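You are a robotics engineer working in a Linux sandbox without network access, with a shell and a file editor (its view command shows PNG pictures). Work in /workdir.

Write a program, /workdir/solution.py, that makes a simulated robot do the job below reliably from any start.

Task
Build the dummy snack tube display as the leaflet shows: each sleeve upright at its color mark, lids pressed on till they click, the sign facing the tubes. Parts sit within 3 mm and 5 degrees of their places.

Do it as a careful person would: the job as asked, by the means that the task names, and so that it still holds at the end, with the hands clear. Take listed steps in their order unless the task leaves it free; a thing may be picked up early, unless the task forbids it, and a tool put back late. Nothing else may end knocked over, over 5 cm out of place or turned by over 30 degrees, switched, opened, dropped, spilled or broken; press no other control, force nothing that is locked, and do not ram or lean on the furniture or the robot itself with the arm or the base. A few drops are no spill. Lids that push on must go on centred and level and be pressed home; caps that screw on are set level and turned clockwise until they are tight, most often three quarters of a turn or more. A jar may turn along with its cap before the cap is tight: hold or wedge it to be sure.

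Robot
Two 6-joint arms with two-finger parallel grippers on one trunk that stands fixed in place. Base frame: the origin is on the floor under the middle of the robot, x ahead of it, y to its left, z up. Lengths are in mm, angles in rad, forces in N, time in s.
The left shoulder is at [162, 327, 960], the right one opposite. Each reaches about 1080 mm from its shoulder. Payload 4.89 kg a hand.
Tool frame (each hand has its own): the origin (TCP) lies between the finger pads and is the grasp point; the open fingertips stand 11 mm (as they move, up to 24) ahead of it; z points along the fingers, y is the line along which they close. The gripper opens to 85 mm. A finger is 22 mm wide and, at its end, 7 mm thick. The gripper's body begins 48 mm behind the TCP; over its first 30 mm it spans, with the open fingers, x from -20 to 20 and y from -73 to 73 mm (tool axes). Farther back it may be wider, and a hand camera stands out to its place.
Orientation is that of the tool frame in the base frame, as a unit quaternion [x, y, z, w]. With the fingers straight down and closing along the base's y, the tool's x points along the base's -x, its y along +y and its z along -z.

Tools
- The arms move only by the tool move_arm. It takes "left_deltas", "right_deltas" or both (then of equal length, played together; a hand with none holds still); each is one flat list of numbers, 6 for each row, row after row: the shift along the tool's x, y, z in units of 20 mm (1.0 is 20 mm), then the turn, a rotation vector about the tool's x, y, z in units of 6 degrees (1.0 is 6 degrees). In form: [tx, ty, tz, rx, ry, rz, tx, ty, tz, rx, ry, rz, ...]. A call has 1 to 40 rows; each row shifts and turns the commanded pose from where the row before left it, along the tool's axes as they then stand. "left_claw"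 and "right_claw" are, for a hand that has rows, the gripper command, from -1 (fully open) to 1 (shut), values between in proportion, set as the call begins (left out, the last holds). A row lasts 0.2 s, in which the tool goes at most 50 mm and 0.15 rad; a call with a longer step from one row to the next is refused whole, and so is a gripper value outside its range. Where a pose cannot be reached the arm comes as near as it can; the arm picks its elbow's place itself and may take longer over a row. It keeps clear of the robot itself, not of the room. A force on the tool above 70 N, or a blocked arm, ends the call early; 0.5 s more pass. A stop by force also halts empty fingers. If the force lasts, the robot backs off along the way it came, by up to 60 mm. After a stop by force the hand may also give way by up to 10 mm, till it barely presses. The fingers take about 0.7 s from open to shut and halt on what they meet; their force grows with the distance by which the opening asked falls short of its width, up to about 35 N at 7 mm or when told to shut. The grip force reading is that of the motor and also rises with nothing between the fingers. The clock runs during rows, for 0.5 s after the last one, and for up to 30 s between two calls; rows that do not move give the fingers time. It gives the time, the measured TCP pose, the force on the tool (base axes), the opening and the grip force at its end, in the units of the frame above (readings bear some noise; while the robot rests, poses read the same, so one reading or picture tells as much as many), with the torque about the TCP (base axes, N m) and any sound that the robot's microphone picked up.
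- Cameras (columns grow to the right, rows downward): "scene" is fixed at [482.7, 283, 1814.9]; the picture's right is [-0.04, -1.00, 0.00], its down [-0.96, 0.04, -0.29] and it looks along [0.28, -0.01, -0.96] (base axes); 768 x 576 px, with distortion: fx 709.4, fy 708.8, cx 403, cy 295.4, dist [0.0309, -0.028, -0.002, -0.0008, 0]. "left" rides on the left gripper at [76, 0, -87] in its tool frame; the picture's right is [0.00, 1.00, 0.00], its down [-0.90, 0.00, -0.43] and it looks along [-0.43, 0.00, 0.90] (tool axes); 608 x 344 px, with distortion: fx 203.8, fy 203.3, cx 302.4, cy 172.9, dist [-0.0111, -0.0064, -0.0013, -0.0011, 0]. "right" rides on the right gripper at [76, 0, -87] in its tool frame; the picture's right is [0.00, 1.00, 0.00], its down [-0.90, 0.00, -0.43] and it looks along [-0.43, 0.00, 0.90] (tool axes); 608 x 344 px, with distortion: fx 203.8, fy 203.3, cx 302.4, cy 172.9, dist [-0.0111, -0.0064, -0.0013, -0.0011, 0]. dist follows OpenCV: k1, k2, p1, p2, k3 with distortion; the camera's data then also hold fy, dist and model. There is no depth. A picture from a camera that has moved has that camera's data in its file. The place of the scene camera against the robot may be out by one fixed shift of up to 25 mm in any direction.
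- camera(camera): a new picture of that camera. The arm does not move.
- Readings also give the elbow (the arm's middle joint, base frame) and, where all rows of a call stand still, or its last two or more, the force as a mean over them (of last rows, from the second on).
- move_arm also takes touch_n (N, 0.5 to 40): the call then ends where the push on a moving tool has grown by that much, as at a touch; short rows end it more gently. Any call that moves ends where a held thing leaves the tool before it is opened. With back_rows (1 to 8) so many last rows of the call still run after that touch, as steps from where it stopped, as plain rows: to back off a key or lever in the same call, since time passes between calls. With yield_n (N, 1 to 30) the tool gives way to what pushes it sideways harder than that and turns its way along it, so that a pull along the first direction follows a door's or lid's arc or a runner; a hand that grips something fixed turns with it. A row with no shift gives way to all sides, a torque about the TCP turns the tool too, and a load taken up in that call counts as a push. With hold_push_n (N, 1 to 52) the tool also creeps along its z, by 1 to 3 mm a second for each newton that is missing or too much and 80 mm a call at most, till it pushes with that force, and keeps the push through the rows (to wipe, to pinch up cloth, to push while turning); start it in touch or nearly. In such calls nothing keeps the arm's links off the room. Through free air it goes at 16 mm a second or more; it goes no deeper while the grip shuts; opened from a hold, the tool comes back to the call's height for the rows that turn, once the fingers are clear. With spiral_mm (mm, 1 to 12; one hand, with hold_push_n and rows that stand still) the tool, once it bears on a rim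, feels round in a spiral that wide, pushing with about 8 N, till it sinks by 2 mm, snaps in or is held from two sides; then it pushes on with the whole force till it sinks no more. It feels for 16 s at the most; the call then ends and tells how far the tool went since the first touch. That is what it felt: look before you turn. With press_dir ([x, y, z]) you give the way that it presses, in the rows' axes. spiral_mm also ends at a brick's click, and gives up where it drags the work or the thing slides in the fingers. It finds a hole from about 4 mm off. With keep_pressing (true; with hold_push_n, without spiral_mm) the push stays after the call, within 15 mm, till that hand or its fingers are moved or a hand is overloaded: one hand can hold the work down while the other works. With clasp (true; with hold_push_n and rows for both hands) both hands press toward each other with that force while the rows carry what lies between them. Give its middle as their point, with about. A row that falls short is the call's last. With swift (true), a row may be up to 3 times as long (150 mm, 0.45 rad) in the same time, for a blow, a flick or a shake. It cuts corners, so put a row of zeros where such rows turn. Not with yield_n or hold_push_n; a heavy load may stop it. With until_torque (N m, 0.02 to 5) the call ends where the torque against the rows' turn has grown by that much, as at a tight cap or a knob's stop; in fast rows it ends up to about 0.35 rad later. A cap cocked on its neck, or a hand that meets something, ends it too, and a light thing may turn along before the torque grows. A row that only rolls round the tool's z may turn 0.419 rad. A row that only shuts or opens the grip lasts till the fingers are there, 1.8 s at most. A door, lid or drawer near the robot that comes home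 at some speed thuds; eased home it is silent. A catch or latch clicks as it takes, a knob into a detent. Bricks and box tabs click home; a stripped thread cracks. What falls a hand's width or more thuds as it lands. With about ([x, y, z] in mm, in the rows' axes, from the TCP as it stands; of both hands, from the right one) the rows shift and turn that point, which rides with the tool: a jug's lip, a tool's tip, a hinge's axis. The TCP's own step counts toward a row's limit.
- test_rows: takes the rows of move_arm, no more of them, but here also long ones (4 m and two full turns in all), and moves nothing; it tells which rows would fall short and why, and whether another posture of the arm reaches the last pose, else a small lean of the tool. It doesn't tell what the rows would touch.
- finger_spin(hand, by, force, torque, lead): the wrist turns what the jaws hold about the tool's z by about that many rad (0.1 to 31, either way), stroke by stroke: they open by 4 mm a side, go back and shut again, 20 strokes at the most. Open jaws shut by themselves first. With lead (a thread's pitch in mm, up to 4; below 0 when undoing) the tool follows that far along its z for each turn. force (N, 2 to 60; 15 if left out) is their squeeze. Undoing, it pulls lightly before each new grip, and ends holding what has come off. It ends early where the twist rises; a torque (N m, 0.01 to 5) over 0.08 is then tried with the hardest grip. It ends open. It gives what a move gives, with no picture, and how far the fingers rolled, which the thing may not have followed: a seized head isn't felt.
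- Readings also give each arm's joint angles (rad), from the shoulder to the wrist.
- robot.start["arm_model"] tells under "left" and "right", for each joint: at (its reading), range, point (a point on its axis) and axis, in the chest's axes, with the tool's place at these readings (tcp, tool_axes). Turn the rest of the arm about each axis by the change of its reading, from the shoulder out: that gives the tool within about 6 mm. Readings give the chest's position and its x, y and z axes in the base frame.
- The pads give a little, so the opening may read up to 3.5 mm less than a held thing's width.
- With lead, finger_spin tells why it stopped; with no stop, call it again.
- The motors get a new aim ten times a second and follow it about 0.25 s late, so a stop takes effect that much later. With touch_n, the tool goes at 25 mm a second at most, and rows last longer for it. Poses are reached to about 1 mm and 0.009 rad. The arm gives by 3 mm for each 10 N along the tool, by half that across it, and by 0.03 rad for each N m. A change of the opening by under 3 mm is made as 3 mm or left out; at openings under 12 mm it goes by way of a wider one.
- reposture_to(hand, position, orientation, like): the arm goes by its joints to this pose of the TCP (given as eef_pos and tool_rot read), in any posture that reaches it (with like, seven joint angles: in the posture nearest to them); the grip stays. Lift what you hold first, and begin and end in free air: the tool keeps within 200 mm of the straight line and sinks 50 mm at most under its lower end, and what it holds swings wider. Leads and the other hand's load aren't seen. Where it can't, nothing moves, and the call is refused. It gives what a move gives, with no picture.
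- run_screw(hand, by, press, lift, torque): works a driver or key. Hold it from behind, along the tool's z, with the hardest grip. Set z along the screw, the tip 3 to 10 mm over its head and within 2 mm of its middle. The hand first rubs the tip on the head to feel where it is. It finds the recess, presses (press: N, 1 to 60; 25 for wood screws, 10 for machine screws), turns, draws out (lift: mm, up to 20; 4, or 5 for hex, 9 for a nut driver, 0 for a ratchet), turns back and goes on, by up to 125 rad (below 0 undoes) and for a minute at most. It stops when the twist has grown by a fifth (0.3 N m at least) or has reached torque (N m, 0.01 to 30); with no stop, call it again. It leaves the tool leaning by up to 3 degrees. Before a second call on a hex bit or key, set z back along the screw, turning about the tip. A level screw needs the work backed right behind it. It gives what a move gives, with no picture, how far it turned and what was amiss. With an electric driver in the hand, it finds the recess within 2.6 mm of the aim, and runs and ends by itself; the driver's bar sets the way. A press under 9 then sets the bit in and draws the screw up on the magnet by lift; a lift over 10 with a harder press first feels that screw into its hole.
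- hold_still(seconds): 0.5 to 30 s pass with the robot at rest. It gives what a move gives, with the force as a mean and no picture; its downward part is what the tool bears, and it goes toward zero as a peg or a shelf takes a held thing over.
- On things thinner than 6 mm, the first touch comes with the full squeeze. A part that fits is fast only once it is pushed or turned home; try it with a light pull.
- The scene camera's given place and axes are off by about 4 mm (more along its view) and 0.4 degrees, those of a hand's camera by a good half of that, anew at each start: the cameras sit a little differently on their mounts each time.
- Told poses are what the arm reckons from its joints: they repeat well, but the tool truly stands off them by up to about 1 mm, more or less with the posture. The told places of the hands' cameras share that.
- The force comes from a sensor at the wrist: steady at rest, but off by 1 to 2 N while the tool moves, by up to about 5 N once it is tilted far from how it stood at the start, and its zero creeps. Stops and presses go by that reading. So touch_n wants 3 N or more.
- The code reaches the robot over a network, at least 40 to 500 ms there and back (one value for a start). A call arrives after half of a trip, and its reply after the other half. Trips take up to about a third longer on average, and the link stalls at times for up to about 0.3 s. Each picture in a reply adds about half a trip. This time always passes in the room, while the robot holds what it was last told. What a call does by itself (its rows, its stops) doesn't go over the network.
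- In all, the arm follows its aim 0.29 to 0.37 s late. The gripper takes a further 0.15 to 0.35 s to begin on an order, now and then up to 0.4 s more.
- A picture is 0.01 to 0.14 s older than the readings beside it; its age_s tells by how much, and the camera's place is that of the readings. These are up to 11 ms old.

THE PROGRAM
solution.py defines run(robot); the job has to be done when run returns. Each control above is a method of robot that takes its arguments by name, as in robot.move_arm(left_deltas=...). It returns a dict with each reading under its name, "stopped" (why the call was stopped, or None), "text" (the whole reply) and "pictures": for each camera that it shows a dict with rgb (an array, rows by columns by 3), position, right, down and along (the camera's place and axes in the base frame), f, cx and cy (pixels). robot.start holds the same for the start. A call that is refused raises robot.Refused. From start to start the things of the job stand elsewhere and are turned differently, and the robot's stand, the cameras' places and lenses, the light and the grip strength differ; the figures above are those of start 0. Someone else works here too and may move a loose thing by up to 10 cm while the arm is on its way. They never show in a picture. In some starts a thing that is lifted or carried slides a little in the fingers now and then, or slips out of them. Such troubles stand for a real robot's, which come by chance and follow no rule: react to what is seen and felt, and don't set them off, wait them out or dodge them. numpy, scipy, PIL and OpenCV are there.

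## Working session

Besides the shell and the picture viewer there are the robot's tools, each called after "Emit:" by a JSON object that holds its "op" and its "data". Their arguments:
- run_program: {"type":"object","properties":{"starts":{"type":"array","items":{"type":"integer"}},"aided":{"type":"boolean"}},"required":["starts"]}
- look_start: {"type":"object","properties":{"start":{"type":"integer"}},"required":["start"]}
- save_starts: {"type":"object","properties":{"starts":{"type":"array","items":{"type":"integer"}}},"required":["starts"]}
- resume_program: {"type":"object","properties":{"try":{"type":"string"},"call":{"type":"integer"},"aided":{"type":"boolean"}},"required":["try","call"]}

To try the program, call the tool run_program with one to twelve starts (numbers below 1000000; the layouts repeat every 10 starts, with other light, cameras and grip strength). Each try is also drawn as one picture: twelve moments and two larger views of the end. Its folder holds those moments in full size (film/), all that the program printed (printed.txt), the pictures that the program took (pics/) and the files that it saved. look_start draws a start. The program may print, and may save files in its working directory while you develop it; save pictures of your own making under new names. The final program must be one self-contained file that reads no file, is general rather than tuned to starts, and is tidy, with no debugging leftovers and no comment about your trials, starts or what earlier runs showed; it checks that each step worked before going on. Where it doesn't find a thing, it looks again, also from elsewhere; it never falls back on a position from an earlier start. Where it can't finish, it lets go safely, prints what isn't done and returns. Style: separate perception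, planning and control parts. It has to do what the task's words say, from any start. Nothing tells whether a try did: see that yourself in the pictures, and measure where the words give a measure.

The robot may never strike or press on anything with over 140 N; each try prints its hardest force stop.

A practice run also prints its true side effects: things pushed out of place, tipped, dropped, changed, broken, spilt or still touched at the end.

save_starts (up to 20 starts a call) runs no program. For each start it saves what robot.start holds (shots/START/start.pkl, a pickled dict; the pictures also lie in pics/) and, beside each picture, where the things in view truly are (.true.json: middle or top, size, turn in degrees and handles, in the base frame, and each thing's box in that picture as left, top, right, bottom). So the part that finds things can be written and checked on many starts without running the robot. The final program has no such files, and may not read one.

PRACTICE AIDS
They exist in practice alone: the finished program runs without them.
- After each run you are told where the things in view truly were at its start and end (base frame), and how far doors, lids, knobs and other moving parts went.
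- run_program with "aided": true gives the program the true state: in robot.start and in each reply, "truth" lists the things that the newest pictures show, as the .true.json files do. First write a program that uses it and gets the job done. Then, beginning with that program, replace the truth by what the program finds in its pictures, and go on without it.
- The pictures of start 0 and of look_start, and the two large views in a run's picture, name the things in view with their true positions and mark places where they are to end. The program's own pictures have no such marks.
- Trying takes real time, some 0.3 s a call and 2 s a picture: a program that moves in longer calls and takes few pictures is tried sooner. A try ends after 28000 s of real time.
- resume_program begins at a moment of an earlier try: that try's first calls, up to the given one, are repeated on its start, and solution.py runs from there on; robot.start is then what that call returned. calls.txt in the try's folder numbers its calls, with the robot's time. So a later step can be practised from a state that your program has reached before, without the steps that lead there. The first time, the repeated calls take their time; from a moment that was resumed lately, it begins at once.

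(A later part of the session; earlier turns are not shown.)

View /workdir/tmp/m.png

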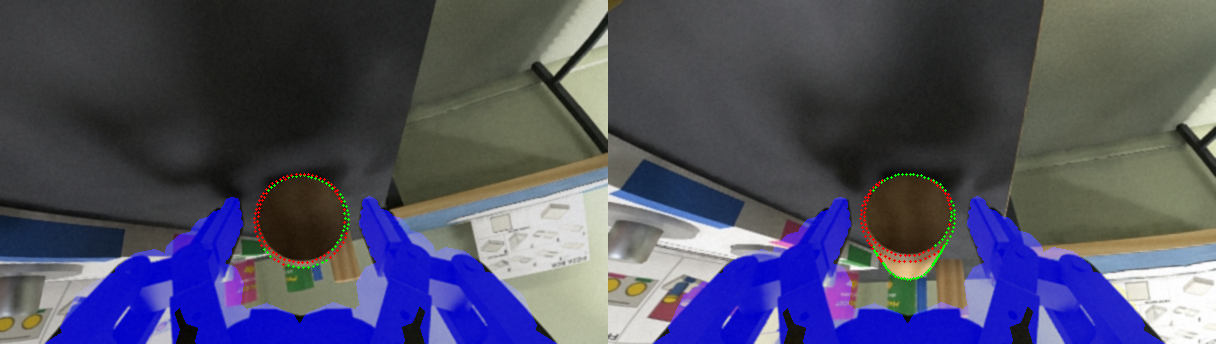

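```bash
cd /workdir/dev; wc -l p*.py; cat p0_head.py; cat p3_ctl.py
```

```text
   264 p0_head.py
   504 p1_see.py
   557 p1_world.py
   744 p2_plan.py
   162 p3_ctl.py
   659 p4_job.py
  2890 total
"""Builds the snack tube display: weights, cores, sleeves, lids, then the sign.

The file has five parts: the model of the things, perception, planning, control and the job.
Lengths are in mm, angles in rad, forces in N, places in the robot's base frame.
"""
import collections
import itertools
import math
from dataclasses import dataclass, field, replace
from functools import cached_property, partial

import cv2
import numpy as np
from scipy.sparse.csgraph import dijkstra
from scipy.spatial.distance import cdist
from scipy.spatial.transform import Rotation

# ======================================================================================
# The things
# ======================================================================================

UP = np.array([0.0, 0.0, 1.0])
NOMINAL_TABLE_Z = 740.0
COLORS = ("green", "pink", "blue")

# The stand's x runs along it and its y from the marks to the slot. The sign is printed on its -y face.
BOXES = {"stand": (270.0, 120.0, 23.0), "sign": (200.0, 3.0, 180.0), "rest": (120.0, 56.0, 21.0),
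         "leaflet": (420.0, 4.0, 297.0)}
STAND_HALF, STAND_HEIGHT = (135.0, 60.0), 23.0
POCKET_X, POCKET_Y, POCKET_DEPTH = (-87.0, 0.0, 87.0), -14.0, 5.0
MARK_HALF, MARK_Y = (26.0, 6.5), -53.5
SLOT_HALF, SLOT_Y, SLOT_DEPTH = (101.0, 1.9), 46.05, 17.0
SIGN_HALF, SIGN_HEIGHT, SIGN_STRIPE = 100.0, 180.0, 6.0
SIGN_SAG = 28.0     # how far the held sign can slide down between the pads before it is lost
REST_HALF, REST_HEIGHT, REST_FLOOR = (60.0, 28.0), 21.0, 5.0
LEAFLET_LEAN = math.radians(30)

DISC_HEIGHT, KNOB_RADIUS, KNOB_TOP_RADIUS = 9.5, 11.0, 9.4
CORE_TOP_RADIUS, CORE_TAPER, CORE_BORE = 21.8, 2.5, 11.5
SLEEVE_BORE, SLEEVE_BAND = 24.3, 6.5


@dataclass(frozen=True)
class Shape:
    """A round part: its size, where and how hard it is gripped, and how it joins the display."""
    radius: float
    height: float
    grip_width: float
    tip_height: float       # of the fingertips over the part's foot
    squeeze: float          # how far the opening asked falls short of the width
    seat: float             # of its foot over the pocket's floor, once it is home
    entry: float            # the same, where it first meets what it goes on
    sag: float = 0.0        # how far it can slide down between the pads and still be held


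SHAPES = {
    "weight": Shape(27.0, 29.0, 22.0, 12.0, 22.0, 0.0, POCKET_DEPTH),
    "core": Shape(24.0, 82.5, 48.0, 52.0, 20.0, DISC_HEIGHT, 29.0, 20.0),
    "sleeve": Shape(27.0, 86.0, 54.0, 56.0, 4.0, DISC_HEIGHT, DISC_HEIGHT + 82.5, 20.0),
    "lid": Shape(29.35, 14.5, 59.0, 2.0, 7.0, DISC_HEIGHT + 74.0, DISC_HEIGHT + 86.0),
}
DISC = Shape(27.0, DISC_HEIGHT, 54.0, -3.0, 20.0, 0.0, 0.0)      # by which an overturned weight is gripped
FALLEN_TILTS = {"weight": (2.27, np.pi), "core": (np.pi / 2,), "sleeve": (np.pi / 2,), "lid": ()}


def wrap(angle):
    return (angle + np.pi) % (2 * np.pi) - np.pi


def unit(v):
    return v / np.maximum(np.linalg.norm(v, axis=-1, keepdims=True), 1e-9)


def heading(angle):
    return np.array([math.cos(angle), math.sin(angle), 0.0])


def turn_z(angle):
    c, s = math.cos(angle), math.sin(angle)
    return np.array([[c, -s, 0.0], [s, c, 0.0], [0.0, 0.0, 1.0]])


def turn(vector):
    return Rotation.from_rotvec(vector).as_matrix()


@dataclass(frozen=True, eq=False)
class Frame:
    """A place and its axes (the columns of R)."""
    p: np.ndarray
    R: np.ndarray = field(default_factory=lambda: np.eye(3))

    def __matmul__(self, other):
        axes = self.R @ other.R     # squared up, as rounding errors would grow from fit to fit
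        return Frame(self.p + self.R @ other.p, 1.5 * axes - 0.5 * axes @ axes.T @ axes)

    def inverse(self):
        return Frame(-self.R.T @ self.p, self.R.T)

    def to_world(self, points):
        return np.asarray(points, float) @ self.R.T + self.p

    def to_local(self, points):
        return (np.asarray(points, float) - self.p) @ self.R

    def shifted(self, by):
        return Frame(self.p + by, self.R)

    def turned(self, vector, about):
        """Turned by a rotation vector in the base's axes about a point."""
        spin = turn(vector)
        return Frame(about + spin @ (self.p - about), spin @ self.R)

    def carry(self, balls):
        """Balls (x, y, z, radius) given in this frame, in the base's."""
        return np.c_[self.to_world(balls[:, :3]), balls[:, 3]]

    @property
    def yaw(self):
        return math.atan2(self.R[1, 0], self.R[0, 0])

    @property
    def tilt(self):
        return math.acos(np.clip(self.R[2, 2], -1, 1))


ORIGIN = Frame(np.zeros(3))


def angle_between(a, b):
    return Rotation.from_matrix(a.R.T @ b.R).magnitude()


def standing(x, y, z, yaw=0.0):
    return Frame(np.array([x, y, z], float), turn_z(yaw))


def upside_down(height):
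    """The frame of a thing of this height, turned over in its place, in its own."""
    return Frame(height * UP, np.diag([1.0, -1.0, -1.0]))


def axes_along(directions):
    """Axes with these z and a level x."""
    z = unit(directions)
    x = unit(np.cross(z, UP) + [1e-7, 0, 0])
    return np.stack([x, np.cross(z, x), z], -1)


def grid(*axes):
    return np.stack(np.meshgrid(*axes, indexing="ij"), -1).reshape(-1, len(axes)).astype(float)


# In the tool frame: the hand's camera and the middle of the shut pads.
HAND_CAMERA = Frame(np.array([75.7, 0.0, -87.0]), turn([0, -0.4453, 0]) @ turn_z(np.pi / 2))
PAD = np.array([0.0, 0.0, 9.0])


def fingertip_reach(opening):
    """How far the fingertips stand ahead of the TCP; they swing on a parallel linkage."""
    return math.sqrt(57.5 ** 2 - (opening / 2 - 5.7) ** 2) - 33.0


def between_pads(grip):
    """The sign's frame in the tool's, once the fingers have pressed it flat between them."""
    normal = grip.R[:, 1]
    flat = turn(np.cross(normal, [0, np.sign(normal[1]), 0])) @ grip.R
    return Frame(PAD - flat @ (grip.to_local(PAD) * [1, 0, 1]), flat)


def hand_balls(opening):
    """The hand as balls (x, y, z, radius) in the tool frame."""
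    half, tip = opening / 2, fingertip_reach(opening)
    balls = []
    for side in (-1, 1):
        for x in (-7.0, 0.0, 7.0):
            balls += [(x, side * (half + 3.7), tip - back, 4.0) for back in (4, 11, 18, 26)]
        balls += [(x, side * (half + 7.5), tip - 16, 4.5) for x in (-6.0, 6.0)]
        for x in (-6.0, 6.0):
            balls += [(x, side * (half + 8), tip - 27, 7.5), (x, side * (half + 10), tip - 40, 9.5),
                      (x, side * (half + 22), tip - 51, 9.5)]
        for share in (0.3, 0.65, 1.0):
            z = (tip - 51) * (1 - share) - 84 * share
            balls += [(x, side * ((half + 22) * (1 - share) + 52 * share), z, 12.0) for x in (-8.0, 8.0)]
        balls += [(x, side * (half + 7), tip - 45, 7.5) for x in (-12.0, 12.0)]
        balls += [(x, side * (half / 2 + 10), (tip - 105) / 2, 9.0) for x in (-11.0, 11.0)]
        balls += [(x, side * 10, -62.0, 13.0) for x in (-8.0, 8.0)] + [(0.0, side * 22, -82.0, 22.0)]
    balls += [(0.0, 0.0, -105.0, 41.0), (0.0, 0.0, -140.0, 46.0)]
    balls += [(82.0, 0.0, -97.0, 22.0), (55.0, 0.0, -112.0, 12.0)]
    balls += [(-48.0, y, z, 22.0) for y in (-15.0, 15.0) for z in (-112.0, -132.0)]
    return np.array(balls)


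@dataclass(eq=False)
class Thing:
    """Something on the table. Its frame's origin is the middle of its foot."""
    kind: str
    frame: Frame
    error: float = 30.0     # how well its place is known
    sure: bool = True       # false while it may have been moved or have fallen
    votes: np.ndarray = field(default_factory=lambda: np.zeros(len(COLORS)))

    @property
    def color(self):
        """A sleeve's colour, once enough of its side has been seen."""
        return COLORS[self.votes.argmax()] if self.votes.max() > 5 + 0.7 * self.votes.sum() else None

    @property
    def upright(self):
        return self.frame.tilt < 0.1

    @property
    def half(self):
        """Half of its size along its own axes."""
        if self.kind in SHAPES:
            shape = SHAPES[self.kind]
            return np.array([shape.radius, shape.radius, shape.height / 2])
        return np.array(BOXES[self.kind]) / 2

    @property
    def centre(self):
        return self.frame.to_world(self.half[2] * UP)

    def surface(self):
        """Points that span its hull."""
        if self.kind in SHAPES:
            angles = np.arange(20) * np.pi / 10
            ring = np.stack([np.cos(angles), np.sin(angles), 0 * angles], 1)
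            levels = [(self.half[0], 0.0), (self.half[0], 2 * self.half[2])]
            if self.kind == "weight":
                levels[1:] = [(self.half[0], DISC_HEIGHT), (KNOB_RADIUS, 2 * self.half[2])]
            return self.frame.to_world(np.vstack([radius * ring + z * UP for radius, z in levels]))
        shares = np.linspace(-1, 1, 7)
        return self.frame.to_world(grid(shares, (-1, 1), shares + 1) * self.half)

    def distance(self, points):
        """How far points lie outside of it."""
        local = self.frame.to_local(points)
        if self.kind not in SHAPES:
            gaps = [np.abs(local - self.half[2] * UP) - self.half]
        else:
            across, pieces = np.hypot(local[..., 0], local[..., 1]), [(self.half[0], self.half[2])]
            if self.kind == "weight":
                pieces = [(self.half[0], DISC_HEIGHT / 2), (KNOB_RADIUS, self.half[2])]
            gaps = [np.stack([across - radius, np.abs(local[..., 2] - half) - half], -1) for radius, half in pieces]
        return np.minimum.reduce([np.linalg.norm(np.maximum(gap, 0), axis=-1) + np.minimum(gap.max(-1), 0)
                                  for gap in gaps])


def resting(kind, place, yaw=0.0, tilt=0.0):
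    """The frame of a thing that rests with its middle over a place, its top tilted toward its +y."""
    thing = Thing(kind, Frame(np.zeros(3), turn_z(yaw) @ turn([-tilt, 0, 0])))
    return thing.frame.shifted(place - np.r_[thing.centre[:2], thing.surface()[:, 2].min()])


def leaning(kind, stand):
    """The frames in which a round part may rest on the table and lean on one of the stand's sides."""
    wall = grid([0], np.arange(-70, 70), np.linspace(0, STAND_HEIGHT, 12))
    for tilt in np.radians(np.arange(-165, 166, 10)):
        part = Thing(kind, resting(kind, np.zeros(3), 0.0, tilt))
        touch = wall[part.distance(wall) < 0.5, 1].min()
        for quarter, (along, across) in enumerate([STAND_HALF, STAND_HALF[::-1]] * 2):
            side = stand.frame @ standing(0, 0, 0, quarter * np.pi / 2)
            yield from (side @ part.frame.shifted((x, across - touch, 0)) for x in np.arange(-along, along + 1, 5))


# ======================================================================================
# Control
# ======================================================================================

class Trouble(Exception):
    """A step did not go as planned."""


class Lost(Trouble):
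    """The held part has left the fingers."""


class Hand:
    """Moves one hand and keeps its readings.

    Rows count from the commanded pose, which the robot doesn't tell; the aim keeps track of it.
    The camera's told place is steadier than the told tool pose, so each picture trims the latter.
    """

    def __init__(self, rig, name):
        self.rig, self.name = rig, name
        self.arm = Arm(name, rig.robot.start)
        self.trim, self.falls_short = ORIGIN, False
        self.aim = self.frame
        mount = self.frame.inverse() @ camera_frame(rig.robot.start["pictures"][name])
        usual = np.linalg.norm(mount.p - HAND_CAMERA.p) < 3 and angle_between(mount, HAND_CAMERA) < 0.01
        self.mount = HAND_CAMERA if usual else mount

    def _reading(self, key):
        return self.rig.readings[f"{self.name}_{key}"]

    def _told_frame(self):
        axes = Rotation.from_quat(self._reading("tool_rot")).as_matrix()
        return Frame(np.array(self._reading("eef_pos"), float), axes)

    @property
    def frame(self):
        """The tool's measured frame."""
        told = self._told_frame()
        return Frame(self.trim.p + told.p, self.trim.R @ told.R)

    @property
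    def yaw(self):
        return tool_pose(self.aim)[3]

    @property
    def down(self):
        """The way down in the tool's axes."""
        return [float(value) for value in -self.aim.R[2]]

    @property
    def opening(self):
        return float(self._reading("width"))

    @property
    def grip_force(self):
        return float(self._reading("gripper_force"))

    @property
    def body(self):
        return self.arm.body(self.frame, self.opening)

    def picture(self):
        picture = self.rig.picture(self.name)
        seen, told = camera_frame(picture) @ self.mount.inverse(), self._told_frame()
        self.trim = Frame(seen.p - told.p, seen.R @ told.R.T)
        if not self.falls_short:
            twist = Rotation.from_matrix(seen.R @ self.aim.R.T).as_rotvec()
            play = np.linalg.norm(twist) < 0.02     # the joints' play evens out over several pictures
            self.aim = Frame(seen.p, turn((0.15 if play else 1.0) * twist) @ self.aim.R)
        return picture

    def _call(self, rows, **options):
        """Why the call was stopped, if it was."""
        options[f"{self.name}_deltas"] = [float(value) for value in np.ravel(rows)]
        try:
            self.rig.move(**options)
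        except self.rig.robot.Refused as refusal:
            return f"a move was refused: {refusal}"
        self.falls_short = "out of reach" in self.rig.readings["text"]
        return self.rig.readings["stopped"]

    def follow(self, frames, rest=0, opening=None, **options):
        """Runs through tool frames, one a row, then rests for some rows.

        Tells whether the touch that was asked for ended it. Any other stop is trouble.
        """
        rows = []
        for frame in frames:
            step = self.aim.inverse() @ frame
            rows.append(np.r_[step.p / 20, Rotation.from_matrix(step.R).as_rotvec() / math.radians(6)])
            self.aim = frame
        rows += [np.zeros(6)] * rest
        if opening is not None:
            options[f"{self.name}_claw"] = float(np.clip(1 - opening / 42.5, -1, 1))
        for first in range(0, len(rows), 40):
            stopped = self._call(rows[first:first + 40], **options)
            if stopped:
                turned = angle_between(self.aim, self.frame) > 0.02
                self.aim = self.frame if turned else Frame(self.frame.p, self.aim.R)
                if "as much as was asked" in stopped:
                    return True
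                raise (Lost if "left the tool" in stopped else Trouble)(stopped)
        return False

    def line(self, *goals, step=20.0, **options):
        """Goes straight to one tool frame after the other."""
        frames = []
        for start, goal in zip((self.aim, *goals), goals):
            spin = Rotation.from_matrix(start.R.T @ goal.R).as_rotvec()
            count = max(1, math.ceil(max(np.linalg.norm(goal.p - start.p), 200 * np.linalg.norm(spin)) / step))
            frames += [Frame(start.p + share * (goal.p - start.p), start.R @ turn(share * spin))
                       for share in np.arange(1, count + 1) / count]
        return self.follow(frames, **options)

    def shift(self, by, **options):
        return self.line(self.aim.shifted(by), **options)

    def grip(self, opening):
        """Sets the fingers' opening and waits for them."""
        self.follow([], rest=3, opening=opening)
        return self.opening

    def holds(self, width):
        return max(width - 7, width / 3) < self.opening < width + 3 and self.grip_force > 0.6

    def take_hold(self, grasp):
        self.grip(grasp.width - grasp.squeeze)
        return self.holds(grasp.width)

    def back_off(self, distance=60.0):
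        self.line(backed(self.aim, distance), step=15.0, rest=2)

    def press_down(self, force):
        """Presses straight down and eases off again, giving way sideways so that nothing is dragged."""
        for push in (force, 1.5):
            self.follow([], rest=6, hold_push_n=push, yield_n=1.5, press_dir=self.down)
        self.aim = self.frame

    def wipe(self, shift, force):
        """Goes along while it presses down."""
        self.shift(shift, step=3.0, rest=2, hold_push_n=force, press_dir=self.down)
        self.aim = Frame(self.frame.p, self.aim.R)


class Rig:
    """The robot: its newest readings, what it has heard and its two hands."""

    def __init__(self, robot):
        self.robot, self.readings = robot, robot.start
        self.hands = [Hand(self, name) for name in ("left", "right")]
        self.snaps = 0

    def move(self, **options):
        self.readings = self.robot.move_arm(**options)
        self.snaps += any("heard" in line and ("snap" in line or "click" in line)
                          for line in self.readings["text"].splitlines())

    def picture(self, camera):
        return self.robot.camera(camera=camera)["pictures"][camera]
```

```bash
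cd /workdir/dev; cat p1_world.py
```

```text
def small_motion(values):
    return Frame(np.array(values[:3], float), turn(values[3:6]))


def refit(sightings, frame, pivot, spread, reaches=(4.0, 2.5, 1.5, 1.5)):
    """Fits a thing's frame to its edges. Returns the frame and the fit.

    The spread tells how far it may shift along and turn about the pivot's axes, and the glow.
    """
    free = np.flatnonzero(spread)

    def placed(values):
        full = np.zeros(7)
        full[free] = values
        return pivot @ small_motion(full) @ pivot.inverse() @ frame, full[6]

    def model(values):
        moved, glow = placed(values)
        return [(sighting.view.frame.inverse() @ moved, glow) for sighting in sightings]

    fit = adjust(sightings, model, np.array(spread, float)[free], reaches)
    return placed(fit.values)[0], fit


def rate(view, kind, frame, depth):
    """How well a thing with this frame suits the picture, and the share of its outline that is in sight."""
    edges, share = edge_scores(view, kind, frame.p[None], frame.R, depth)
    return edges[0] * math.sqrt(color_scores(view, kind, frame.p[None], frame.R, depth, glare=True)[0]), share[0]


def facing_pixels(view, frame, points, normals, depth, least_cosine=0.08):
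    """The pixels of those of a thing's points that are in sight and face the camera."""
    local = view.frame.to_local(frame.to_world(points))
    facing = (unit(frame.to_local(view.frame.p) - points) * normals).sum(-1) > least_cosine
    return view.lens(local[view.unhidden(local, depth) & facing])


def color_counts(view, frame, points, normals, depth):
    """How many of those show each of the sleeves' colours."""
    pixels = facing_pixels(view, frame, points, normals, depth)
    return np.array([view.at(view.colors[name], pixels).sum() for name in COLORS], float)


def side_colors(view, sleeve, depth, heights=(20, 35, 50, 65, 75)):
    normals = np.array([heading(angle) for angle in np.arange(36) * np.pi / 18 for _ in heights])
    points = SHAPES["sleeve"].radius * normals + np.outer(np.tile(heights, 36), UP)
    return color_counts(view, sleeve.frame, points, normals, depth)


def end_evidence(view, part, depth):
    """How clearly a picture shows that a part lies this way round, not end for end; 1 or -1 is clear.

    A sleeve has a silver band round its foot, a core has a dark bore in its foot.
    """
    top, evidence = SHAPES[part.kind].height, 0.0
    if part.kind == "sleeve":
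        at_top, at_foot = (side_colors(view, part, depth, heights).max()
                           for heights in ((top - 2.5, top - 4), (2.5, 4)))
        evidence = (at_top - at_foot) / 30
    ring = np.array([heading(angle) for angle in np.arange(12) * np.pi / 6])
    for z, side in ((0.0, -1), (top, 1)) if part.kind == "core" else ():
        middle, rim = (view.at(view.rgb, facing_pixels(view, part.frame, radius * ring + z * UP, side * UP, depth, 0.2))
                       for radius in (CORE_BORE - 6, CORE_BORE + 6))
        if min(len(middle), len(rim)) > 8:
            evidence += side * math.tanh((middle.mean() / (rim.mean() + 1) - 0.86) / 0.1)
    return evidence


FOUND = 0.6         # the least score of a thing that is found anew
FAINT = 0.35        # the same, where nothing better is found
STILL_THERE = 0.42  # the least score of a thing that is seen where it is expected
PART_HEIGHT = 86.0  # no part stands taller on the table


class World:
    """What is known of the table, kept up to date from the pictures."""

    def __init__(self):
        self.table_z = NOMINAL_TABLE_Z
        self.cameras = {"scene": Calibration(30.0), "left": Calibration(2.5), "right": Calibration(2.5)}
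        self.stand = self.leaflet = self.rest = self.sign = None
        self.stand_home = None          # the stand's frame as measured from many sides
        self.marks = None               # the colour at each pocket
        self.loose = []                 # the parts that are not yet in the display
        self.stacks = ([], [], [])      # the parts at each pocket, from the bottom up
        self.held = self.holder = self.grip = None      # a thing, the hand's name, its frame in the tool's
        self.last_seen = None           # the place of the thing that was last missed
        self.fell_from = 0.0            # the height of its top over the table
        self.ruled_out = []             # (kind, place) of what looked like a part and was none
        self.trodden = []               # places on which things have stood: the table spans them

    def things(self, without=()):
        every = [self.stand, self.leaflet, self.rest, self.sign, *self.loose, *itertools.chain(*self.stacks)]
        return [thing for thing in every if thing and thing is not self.held and thing not in without]

    def lacking(self, kind):
        """How many parts of a kind are unaccounted for."""
        return 3 - sum(thing.kind == kind for thing in itertools.chain(self.loose, *self.stacks))

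    def is_complete(self):
        return self.stand and self.sign and not any(self.lacking(kind) for kind in SHAPES)

    def headroom(self):
        """The height over the table below which there may be something that is not where it is thought to be."""
        if not (self.sign and self.sign.sure):
            return SIGN_HEIGHT + 40
        if self.marks is None or self.is_complete() and all(part.sure for part in self.loose):
            return PART_HEIGHT + 18
        return max(PART_HEIGHT + STAND_HEIGHT, self.fell_from) + 15

    def open_pockets(self, kind):
        """Those at which a part of this kind comes next."""
        return [index for index, stack in enumerate(self.stacks) if len(stack) == list(SHAPES).index(kind)]

    def pocket(self, index):
        """The middle of a pocket's floor."""
        return self.stand.frame.to_world([POCKET_X[index], POCKET_Y, STAND_HEIGHT - POCKET_DEPTH])

    def seat(self, index, kind):
        """Where the foot of the next part at a pocket belongs: centred on the part that is there."""
        stack = self.stacks[index]
        middle = stack[-1].frame.p if stack else self.pocket(index)
        return np.r_[middle[:2], self.pocket(index)[2] + SHAPES[kind].seat]

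    def slot(self):
        """The frame of the sign once it is home."""
        return self.stand.frame @ Frame(np.array([0.0, SLOT_Y, STAND_HEIGHT - SLOT_DEPTH]))

    def ground(self, step, near=None, within=750.0):
        """A grid of points on the table's plane, or on the stand where that is."""
        if self.stand is None:
            return grid(np.arange(350, 1200, step), np.arange(-1150, 1150, step), [self.table_z])
        offsets = grid(*[np.arange(-within, within, step)] * 2, [0])
        return self.ground_under((self.stand.frame.p if near is None else near)
                                 + offsets[np.linalg.norm(offsets, axis=1) < within])

    def work_area(self, step, rim=0.0):
        """A grid of points on the table between the places on which things have stood, and within a rim round those."""
        hull = cv2.convexHull(np.array(self.trodden)[:, :2].astype(np.float32))
        places = np.array([p for p in self.ground(step) if cv2.pointPolygonTest(hull, (p[0], p[1]), True) >= -rim])
        return places * [1, 1, 0] + self.table_z * UP

    def ground_under(self, points, inset=0.0):
        """The points of the table, or of the stand's top, under these."""
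        below = points * [1, 1, 0] + self.table_z * UP
        return below + np.multiply.outer(self.stand.distance(below + STAND_HEIGHT / 2 * UP) < -inset, STAND_HEIGHT * UP)

    def is_near_stand(self, place):
        return self.stand.distance(np.r_[place[:2], self.table_z]) < 60

    def stands_free(self, part):
        """Whether a part stands upright on the table."""
        return part.frame.tilt < 0.01 and abs(part.frame.p[2] - self.table_z) < 1.5

    def move_stand(self, frame):
        """The parts in the display go along."""
        change, signs = frame @ self.stand.frame.inverse(), [self.sign] * bool(self.sign and self.sign_is_in_slot())
        for thing in [self.stand, *itertools.chain(*self.stacks), *signs]:
            thing.frame = change @ thing.frame

    def take_up(self, thing, holder, grip):
        self.held, self.holder, self.grip = thing, holder, grip

    def let_go(self):
        """Takes note that the held thing is out of the fingers, and returns it."""
        thing = self.held
        self.held = self.holder = self.grip = None
        return thing

    def doubt(self, thing):
        """Takes note that a thing may have been moved, or have fallen from where it was."""
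        thing.sure, self.last_seen = False, thing.centre
        self.fell_from = thing.surface()[:, 2].max() - self.table_z

    def rule_out(self, part):
        """Takes note that a part is not where it was thought to be, and so is unaccounted for."""
        self.loose.remove(part)
        self.ruled_out.append((part.kind, part.centre))

    def stack(self, part, index):
        part.sure = True
        self.loose.remove(part)
        self.stacks[index].append(part)

    def unstack(self, index):
        self.loose.append(self.stacks[index].pop())
        self.doubt(self.loose[-1])

    # ---- finding what is not known

    def survey(self, view, least=FOUND):
        """Looks for all that is unaccounted for."""
        if self.stand is None:
            self.stand = self._find_one(view, "stand", self.ground(8.0))
            if self.stand is None:
                return
        if self.leaflet is None:
            self.leaflet = self._find_one(view, "leaflet", self.ground(12.0, within=600.0), LEAFLET_LEAN)
        if self.rest is None and self.sign is None:
            ground = self.ground(7.0)
            self.rest = self._find_one(view, "rest", ground[ground[:, 2] < self.table_z + 1], least=0.55)
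            self.sign = self.rest and Thing("sign", self.rest.frame.shifted(REST_FLOOR * UP), self.rest.error)
        self._find_parts(view, least)

    def _find_one(self, view, kind, ground, tilt=0.0, least=0.65):
        found = find(view, kind, ground, view.depth_of(self.things()), tilt, 3)
        return Thing(kind, found[0][1], view.error(found[0][1].p)) if found and found[0][0] > least else None

    def _find_parts(self, view, least):
        """Once the work has begun, what is found wants a closer look.

        A part that was missed may have fallen over, and near its last place a poorer likeness will do.
        """
        begun, depth, ground = self.marks is not None, view.depth_of(self.things()), self.ground(4.0)
        ground, missed = ground[view.error(ground) < view.calibration.slack + 4.5], self.last_seen is not None
        found = [(score + 0.2 * (missed and math.dist(frame.p[:2], self.last_seen[:2]) < 200),
                  Thing(kind, frame, view.error(frame.p) + 1, not begun))
                 for kind in SHAPES if self.lacking(kind)
                 for tilt in (0.0,) + (begun and (missed or least < FOUND)) * FALLEN_TILTS[kind]
                 for score, frame in find(view, kind, ground, depth, tilt, self.lacking(kind) + 4)]
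        for score, part in sorted(found, key=lambda pair: -pair[0]):
            crowded = any(thing.distance(part.centre) < 6 for thing in self.things())
            ruled_out = any(kind == part.kind and math.dist(place, part.centre) < 40 for kind, place in self.ruled_out)
            if score < least or not self.lacking(part.kind) or crowded or ruled_out:
                continue
            self.measure(view, part)
            if not begun:
                self.trodden.append(part.frame.p)
            elif part.color and part.color in [thing.color for thing in self.things()]:
                continue
            self.loose.append(part)

    def locate(self, part, views):
        """Finds how a doubted part lies, near where it was. If it is not there, it is unaccounted for."""
        kind, shape = part.kind, SHAPES[part.kind]
        stacked = [other for other in itertools.chain(*self.stacks) if other.kind != kind]
        depths = [view.depth_of(self.things([part, *stacked])) for view in views]
        tries = []
        for rough in self._rough_frames(part, views, depths):
            for frame in (rough, rough @ upside_down(shape.height))[:1 + (shape.height > 40)]:
                guess = Thing(kind, frame, 1.0)
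                guess.frame = refit([Sighting(view, kind, depth) for view, depth in zip(views, depths)], frame,
                                    Frame(guess.centre, frame.R), [3, 3, 3, 0.1, 0.1, 0, 0.3], (3.0, 2.0, 1.5, 1.5))[0]
                tries.append((self._credit(guess, views, depths), guess))
        score, guess = max(tries, key=lambda pair: pair[0])
        if score < STILL_THERE:
            self.rule_out(part)
            return False
        part.error, part.sure, part.votes = 1.0, True, guess.votes
        self.ruled_out.clear()
        for index in self.open_pockets(kind):
            if self.is_seated(guess, index):
                part.frame = Frame(np.r_[guess.frame.p[:2], self.seat(index, kind)[2]])
                self.stack(part, index)
                return True
        part.frame = self._settled(guess, views, depths)
        return True

    def check_ends(self, part, views):
        """Turns a part's frame end for end if the views show it so. Tells whether they are clear about that."""
        evidence = sum(end_evidence(view, part, view.depth_of(self.things([part]))) for view in views)
        if evidence < 0:
            part.frame = part.frame @ upside_down(SHAPES[part.kind].height)
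        return abs(evidence) > 0.6

    def is_seated(self, part, index):
        """Whether a part is home at a pocket. A weight on the pocket's rim is only a little higher, at one side."""
        off = part.frame.p - self.seat(index, part.kind)
        highest = off[2] + SHAPES[part.kind].radius * math.sin(part.frame.tilt)
        return (part.upright and np.linalg.norm(off) < 3.5 and (part.kind != "weight" or highest < 2.6)
                and (part.kind != "sleeve" or part.color == self.marks[index]))

    def _rough_frames(self, part, views, depths):
        """Frames that suit the views: bred from ways to rest, to be seated or to lean, and from any pose at all."""
        kind, ground = part.kind, self.ground(4.0, part.centre, 135.0)
        groups = [[frame for view, depth in zip(views, depths) for _, frame in find(view, kind, ground, depth, tilt, 2)]
                  for tilt in (0.0,) + FALLEN_TILTS[kind]]
        groups += [[Frame(self.seat(index, kind)) for index in self.open_pockets(kind)],
                   [frame for frame in leaning(kind, self.stand) if math.dist(frame.p[:2], part.centre[:2]) < 150]]
        for group in filter(None, groups):
            yield swarm(views, depths, kind, np.array([Thing(kind, frame).centre for frame in group]),
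                        np.array([frame.R[:, 2] for frame in group]))
        random = np.random.default_rng(0)
        centres = np.r_[part.centre[:2], self.table_z] + random.uniform((-90, -90, 8), (90, 90, 160), (30000, 3))
< truncated lines 287-307 >
...         score = (scores[shares > 0.6] + 0.15).min(initial=score)
        if guess.kind == "sleeve":
            guess.votes = sum(side_colors(view, guess, depth) for view, depth in zip(views, depths))
            if guess.color is None:
                return 0.0
        return score + 0.15 * math.tanh(sum(end_evidence(view, guess, depth) for view, depth in zip(views, depths)))

    def _settled(self, part, views, depths):
        """A part's frame, set right on the ground if the views agree with that."""
        kind, frame = part.kind, Frame(part.frame.p, axes_along(part.frame.R[:, 2]))
        for tilt in (0.0, np.pi / 2, np.pi):
            rested = Thing(kind, resting(kind, self.ground_under(part.centre), frame.yaw, tilt))
            askew, gap = abs(frame.tilt - tilt), np.linalg.norm(rested.centre - part.centre)
            if askew < 0.15 and gap < 7:
                rested.frame = refit([Sighting(view, kind, depth) for view, depth in zip(views, depths)], rested.frame,
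                                     Frame(rested.centre), [4, 4, 0, 0, 0, 0.1 * math.sin(tilt), 0.3])[0]
                poorer = self._credit(part, views, depths) - self._credit(rested, views, depths)
                if poorer < 0.05 or askew < 0.07 and gap < 2.5:
                    return rested.frame
        return frame

    # ---- following what is known

    def measure(self, view, part, least_share=0.45):
        """Fits a resting part anew. Tells whether it is there, or None if too little of it is in sight."""
        depth, error = view.depth_of(self.things([part])), view.error(part.frame.p)
        if rate(view, part.kind, part.frame, depth)[1] < least_share:
            return None
        slack = 1.5 * max(min(part.error, 5.0), min(error, 5.0)) + 1
        reach = np.clip(slack * view.focal[0] / np.linalg.norm(part.centre - view.frame.p), 3, 7)
        frame, fit = refit([Sighting(view, part.kind, depth)], part.frame, Frame(part.centre),
                           [slack, slack, 0, 0, 0, 0 if part.upright else 0.1, 0.3], (reach, 2.5, 1.5, 1.5))
        score, share = rate(view, part.kind, frame, depth)
        if score < STILL_THERE and (fit.match < 0.55 or error > 1.5):
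            return False if share > 0.75 and score < 0.25 and fit.match < 0.45 else None
        if error <= part.error + 0.3 or np.linalg.norm(frame.p - part.frame.p) > slack:
            part.frame, part.error = frame, error
        if part.kind == "sleeve":
            part.votes = part.votes + side_colors(view, part, depth)
        return True

    def review(self, view):
        """Checks the loose parts that are well in sight, doubting those that are gone. Returns those seen."""
        seen = []
        for part in self.loose:
            near = part is not self.held and part.sure and view.error(part.frame.p) < view.calibration.slack + 4
            there = self.measure(view, part) if near else None
            if there:
                seen.append(part)
            elif there is False:
                self.doubt(part)
        return seen

    def _fit_stand(self, views, rough, slack, also):
        sightings = [Sighting(view, "stand", view.depth_of(self.things() + also)) for view in views]
        return refit(sightings, rough, rough, slack + [0.3], (6.0, 3.0, 2.0, 1.5, 1.5))

    def _from_home(self, frame):
        """How far the stand's corners are from their home, if it has this frame."""
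        return np.abs(Thing("stand", frame).surface() - Thing("stand", self.stand_home).surface()).max()

    def measure_stand(self, view, part):
        """Fits the stand anew in the close view of a hand that brings a part. Tells whether it is near its home."""
        frame, fit = self._fit_stand([view], self.stand_home, [1.2, 1.2, 0.5, 0, 0, 0.005], [part])
        if fit.count > 25 and fit.match > (0.45 if self._from_home(frame) < 2 else 0.7):
            self.move_stand(frame)
        return fit.count <= 25 or fit.match > 0.45

    def locate_stand(self, views):
        """Finds the stand near where it was, in views of the whole of it. Tells whether it is seen.

        It keeps its home unless it is clearly elsewhere.
        """
        before, home, held, tries = self.stand.frame, self.stand_home, [self.held] * bool(self.held), []
        places = grid(*[np.arange(-130, 131, 8.0)] * 2, [0]) + before.p
        found = [pair for view in views for pair in find(view, "stand", places, view.depth_of(self.things()), 0.0, 2)]
        for rough in [before] + [frame for _, frame in found]:
            self.move_stand(rough)
            frame, fit = self._fit_stand(views, rough, [3, 3, 0.5 if home else 4, 0, 0, 0.02], held)
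            tries.append((fit.match * (fit.count > 40), frame))
        match, frame = max(tries, key=lambda pair: pair[0])
        if match <= 0.7 or home and self._from_home(frame) < 1.5 * (1 + views[0].calibration.slack):
            frame = home or before
        self.move_stand(frame)
        self.stand_home = home and frame
        return match > 0.7

    def register(self, view, slack):
        """Corrects the place of a view's camera by the stand. Tells whether that is seen well enough."""
        rough, depth = view.frame, view.depth_of(self.things() + [self.held] * bool(self.held))
        fit = adjust([Sighting(view, "stand", depth)],
                     lambda values: [((rough @ small_motion(values)).inverse() @ self.stand.frame, values[6])],
                     [slack] * 3 + [0.005] * 3 + [0.3], (4.0, 3.0, 2.0, 1.5))
        if fit.match > 0.45:
            view.frame = rough @ small_motion(fit.values)
        return fit.match > 0.45

    def calibrate_hand(self, name, views):
        """Fits the true place of a hand's camera to several views of the stand; the first time also the stand's."""
        stand, first = self.stand.frame, self.stand_home is None
        sightings = [Sighting(view, "stand", view.depth_of(self.things())) for view in views]

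        def placed(values):
            return Frame(stand.p + values[:3], turn_z(values[3]) @ stand.R)

        def model(values):
            frame, correction = placed(values), small_motion(values[4:10])
            return [((view.told @ correction @ small_motion(own)).inverse() @ frame, own[6])
                    for view, own in zip(views, values[10:].reshape(-1, 7))]

        of_stand = [6, 6, 6, 0.03] if first else [0.01, 0.01, 0.01, 0.0001]
        of_camera, of_view = [3, 3, 3, 0.006, 0.006, 0.006], [0.2, 0.2, 0.2, 0.0007, 0.0007, 0.0007, 0.4]
        fit = adjust(sightings, model, of_stand + of_camera + of_view * len(views), (9.0, 6.0, 3.0, 2.0, 1.5, 1.5))
        if fit.match < (0.87 if first else 0.75):
            return False
        self.cameras[name] = Calibration(0.0 if first else 1.0, small_motion(fit.values[4:10]))
        self.move_stand(placed(fit.values))
        self.stand_home, self.table_z = self.stand.frame, self.stand.frame.p[2]
        for view in views:
            view.frame, view.calibration = view.told @ self.cameras[name].correction, self.cameras[name]
        return True

    def align_scene(self, view, stand_as_seen):
        """Corrects the scene camera, and all that it has found, by the stand's true place."""
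        shift = self.stand.frame.p - stand_as_seen
        for thing in self.things([self.stand]):
            thing.frame, thing.error = thing.frame.shifted(shift), 4.0
        rough = view.frame = view.frame.shifted(shift)
        self.register(view, 15.0)
        self.cameras["scene"] = view.calibration = Calibration(2.0, view.told.inverse() @ view.frame)
        for thing, tilt in [(self.leaflet, LEAFLET_LEAN), (self.rest, 0.0)] + [(part, 0.0) for part in self.loose]:
            if thing:
                ray = rough.to_local(thing.centre) @ view.frame.R.T
                place = view.frame.p + ray * (thing.centre[2] - view.frame.p[2]) / ray[2]
                thing.frame = resting(thing.kind, np.r_[place[:2], self.table_z], thing.frame.yaw, tilt)
        if self.rest:
            self.sign.frame = self.rest.frame.shifted(REST_FLOOR * UP)
        self.trodden = [thing.frame.p for thing in self.things()]

    def read_marks(self, views):
        counts = np.zeros((3, len(COLORS)))
        for view in views:
            depth = view.depth_of(self.things())
            for index, x in enumerate(POCKET_X):
                points = grid(x + np.linspace(-20, 20, 5), MARK_Y + np.array([-2, 2]), [STAND_HEIGHT])
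                counts[index] += color_counts(view, self.stand.frame, points, UP, depth)
        order = max(itertools.permutations(range(3)), key=lambda order: counts[range(3), order].sum())
        if (counts[range(3), order] > 5).sum() >= 2:
            self.marks = [COLORS[index] for index in order]
        return self.marks

    def measure_held(self, view, tool):
        """Sees whether the held part has slid or turned between the pads, and how. Tells whether it is seen.

        A slide is believed only if it suits the picture clearly better, a turn the more so, above all a lid's.
        """
        kind, before, depth = self.held.kind, tool @ self.grip, view.depth_of([])
        pads, slack = tool @ Frame(np.array([0.0, 0.0, 8.0])), np.array([2, 0.3, 2, 0.004, 0.025, 0])

        def fitted(frame, shares, doubt):
            sighting = Sighting(view, kind, depth, self.stand, aloft=True)
            frame, fit = refit([sighting], frame, pads, [*slack * shares, 0.3], (2.5, 2.0, 1.5, 1.5))
            return fit.match - doubt - (1.2 if kind == "lid" else 0.3) * angle_between(frame, before), fit.match, frame

        def slid(angle):
            tipped = before.turned(angle * tool.R[:, 1], pads.p)
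            places = tipped.p + grid(np.arange(-15, 16, 1.5), [0], np.arange(-12, 25, 1.5)) @ tool.R.T
            return Frame(places[edge_scores(view, kind, places, tipped.R, depth, aloft=True)[0].argmax()], tipped.R)

        tries = [unmoved := fitted(before, [0.2, 1, 0.2, 1, 0.15, 1], 0.0)]
        if unmoved[1] < 0.8:
            tries += [fitted(frame, [1, 1, 1, 1, 0.1, 1], 0.05) for frame in (before, slid(0.0))]
            tries += [fitted(slid(angle), 1, 0.1) for angle in np.radians(np.arange(-33, 34, 3))]
        _, match, frame = best = max(tries, key=lambda fit: fit[0])
        if match > 0.28 and best is not unmoved:
            self.grip = tool.inverse() @ frame
        self.held.frame = tool @ self.grip
        return match > 0.28

    def measure_held_sign(self, view, tool):
        """The same for the sign. Held off its middle, it is much more likely to turn than to slide."""
        before, pads = tool @ self.grip, tool @ Frame(PAD)
        sighting = Sighting(view, "sign", view.depth_of(self.things()), self.stand, aloft=True)
        slides = ([way * before.R[:, 0] for way in (0, -8, -4, 4, 8)]
                  + [way * before.R[:, 2] for way in np.arange(8, -SIGN_SAG, -4) if way])

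        def fitted(angle, slide):
            frame, fit = refit([sighting], before.turned(angle * tool.R[:, 1], pads.p).shifted(slide), pads,
                               [0.7, 0.8, 0.7, 0.003, 0.015 if angle else 0.004, 0.003, 0.3], (2.5, 2.0, 1.5, 1.5))
            doubt = 0.08 * bool(angle) + 0.3 * abs(angle) + 0.17 * slide.any()
            return fit.match * (fit.count > 40) - doubt, frame

        tries = [fitted(angle, slide) for angle in np.radians(np.arange(-15, 16, 1.5)) for slide in slides]
        score, frame = max(tries, key=lambda fit: fit[0])
        if score > max(fitted(0.0, slides[0])[0], 0.25):
            self.grip = between_pads(tool.inverse() @ frame)
        self.held.frame = tool @ self.grip

    def measure_placed(self, view, part, index):
        """Fits a part that has just been let go at a pocket. Tells whether it is seen in its place.

        Glare may wash out most of a weight's edges against the white stand.
        """
        depth = view.depth_of([thing for thing in self.things([part])
                               if np.linalg.norm((thing.frame.p - part.frame.p)[:2]) > 20])
        slack, least = (0.4, 0.15) if part.kind == "weight" else (1.5, 0.3)
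        frame, fit = refit([Sighting(view, part.kind, depth)], part.frame, Frame(part.centre),
                           [slack, slack, slack / 2, 0, 0, 0, 0.3], (3.5, 2.0, 1.5, 1.5))
        part.frame = frame
        return (min(edge_scores(view, part.kind, frame.p[None], frame.R, depth)[0][0], fit.match) > least
                and np.linalg.norm(frame.p - self.pocket(index) - SHAPES[part.kind].seat * UP) < 4.0)

    def measure_sign(self, views):
        """Fits the upright sign to some views, turning its frame round if it faces the other way."""
        sign = self.sign
        depths = [view.depth_of(self.things([sign])) for view in views]
        points = grid(np.linspace(-85, 85, 8), [0], np.linspace(30, 170, 6))
        redness = 0.0
        for view, depth, side in [(*pair, side) for pair in zip(views, depths) for side in (-1, 1)]:
            pixels = facing_pixels(view, sign.frame, points, np.array([0, side, 0]), depth, 0.2)
            redness -= side * (view.at(view.colors["red"], pixels).sum() - 0.25 * len(pixels))
        frame = sign.frame if redness >= 0 else sign.frame @ standing(0, 0, 0, np.pi)
        sightings = [Sighting(view, "sign", depth, self.stand) for view, depth in zip(views, depths)]
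        slack = sign.error + 2
        reaches = (12.0, 8.0, 5.0, 3.0, 2.0, 1.5) if slack > 4 else (4.0, 2.5, 1.5)
        tries = [refit(sightings, frame.turned(lean * frame.R[:, 0], frame.p), frame,
                       [slack, slack, slack / 4, 0.04, slack / 400, slack / 150, 0], reaches)
                 for lean in (0.0, 0.018, -0.018, 0.036, -0.036, 0.054, -0.054)]
        frame, fit = max(tries, key=lambda pair: pair[1].match)
        if abs(redness) < 4 or fit.match < 0.35 or fit.count < 60:
            return False
        sign.frame, sign.error, sign.sure = frame, 1.0, True
        return True

    def sign_is_gone(self, view):
        """Whether a view shows that the sign is no longer where it was measured."""
        sighting, frame = Sighting(view, "sign", view.depth_of(self.things([self.sign])), self.stand), self.sign.frame
        fit = refit([sighting], frame, frame, [1.5, 1.5, 0.5, 0.005, 0.002, 0.005, 0.3], (4.0, 2.0, 1.5))[1]
        return fit.count > 30 and fit.match < 0.42

    def sign_height(self, corner):
        """How high a point of the sign is over the stand's top."""
        return self.slot().to_local(self.sign.frame.to_world(corner))[2] - SLOT_DEPTH

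    def sign_is_in_slot(self):
        ends = np.array([[-SIGN_HALF, 0, 0], [SIGN_HALF, 0, 0]])
        return (np.abs(self.slot().to_local(self.sign.frame.to_world(ends)) - ends) < (4.5, 5.0, 6.0)).all()

    def sign_lean(self):
        """How far the middle of the sign in its slot is off toward the stand's back."""
        return self.slot().to_local(self.sign.frame.to_world(SIGN_HEIGHT * UP))[1] / 2
```

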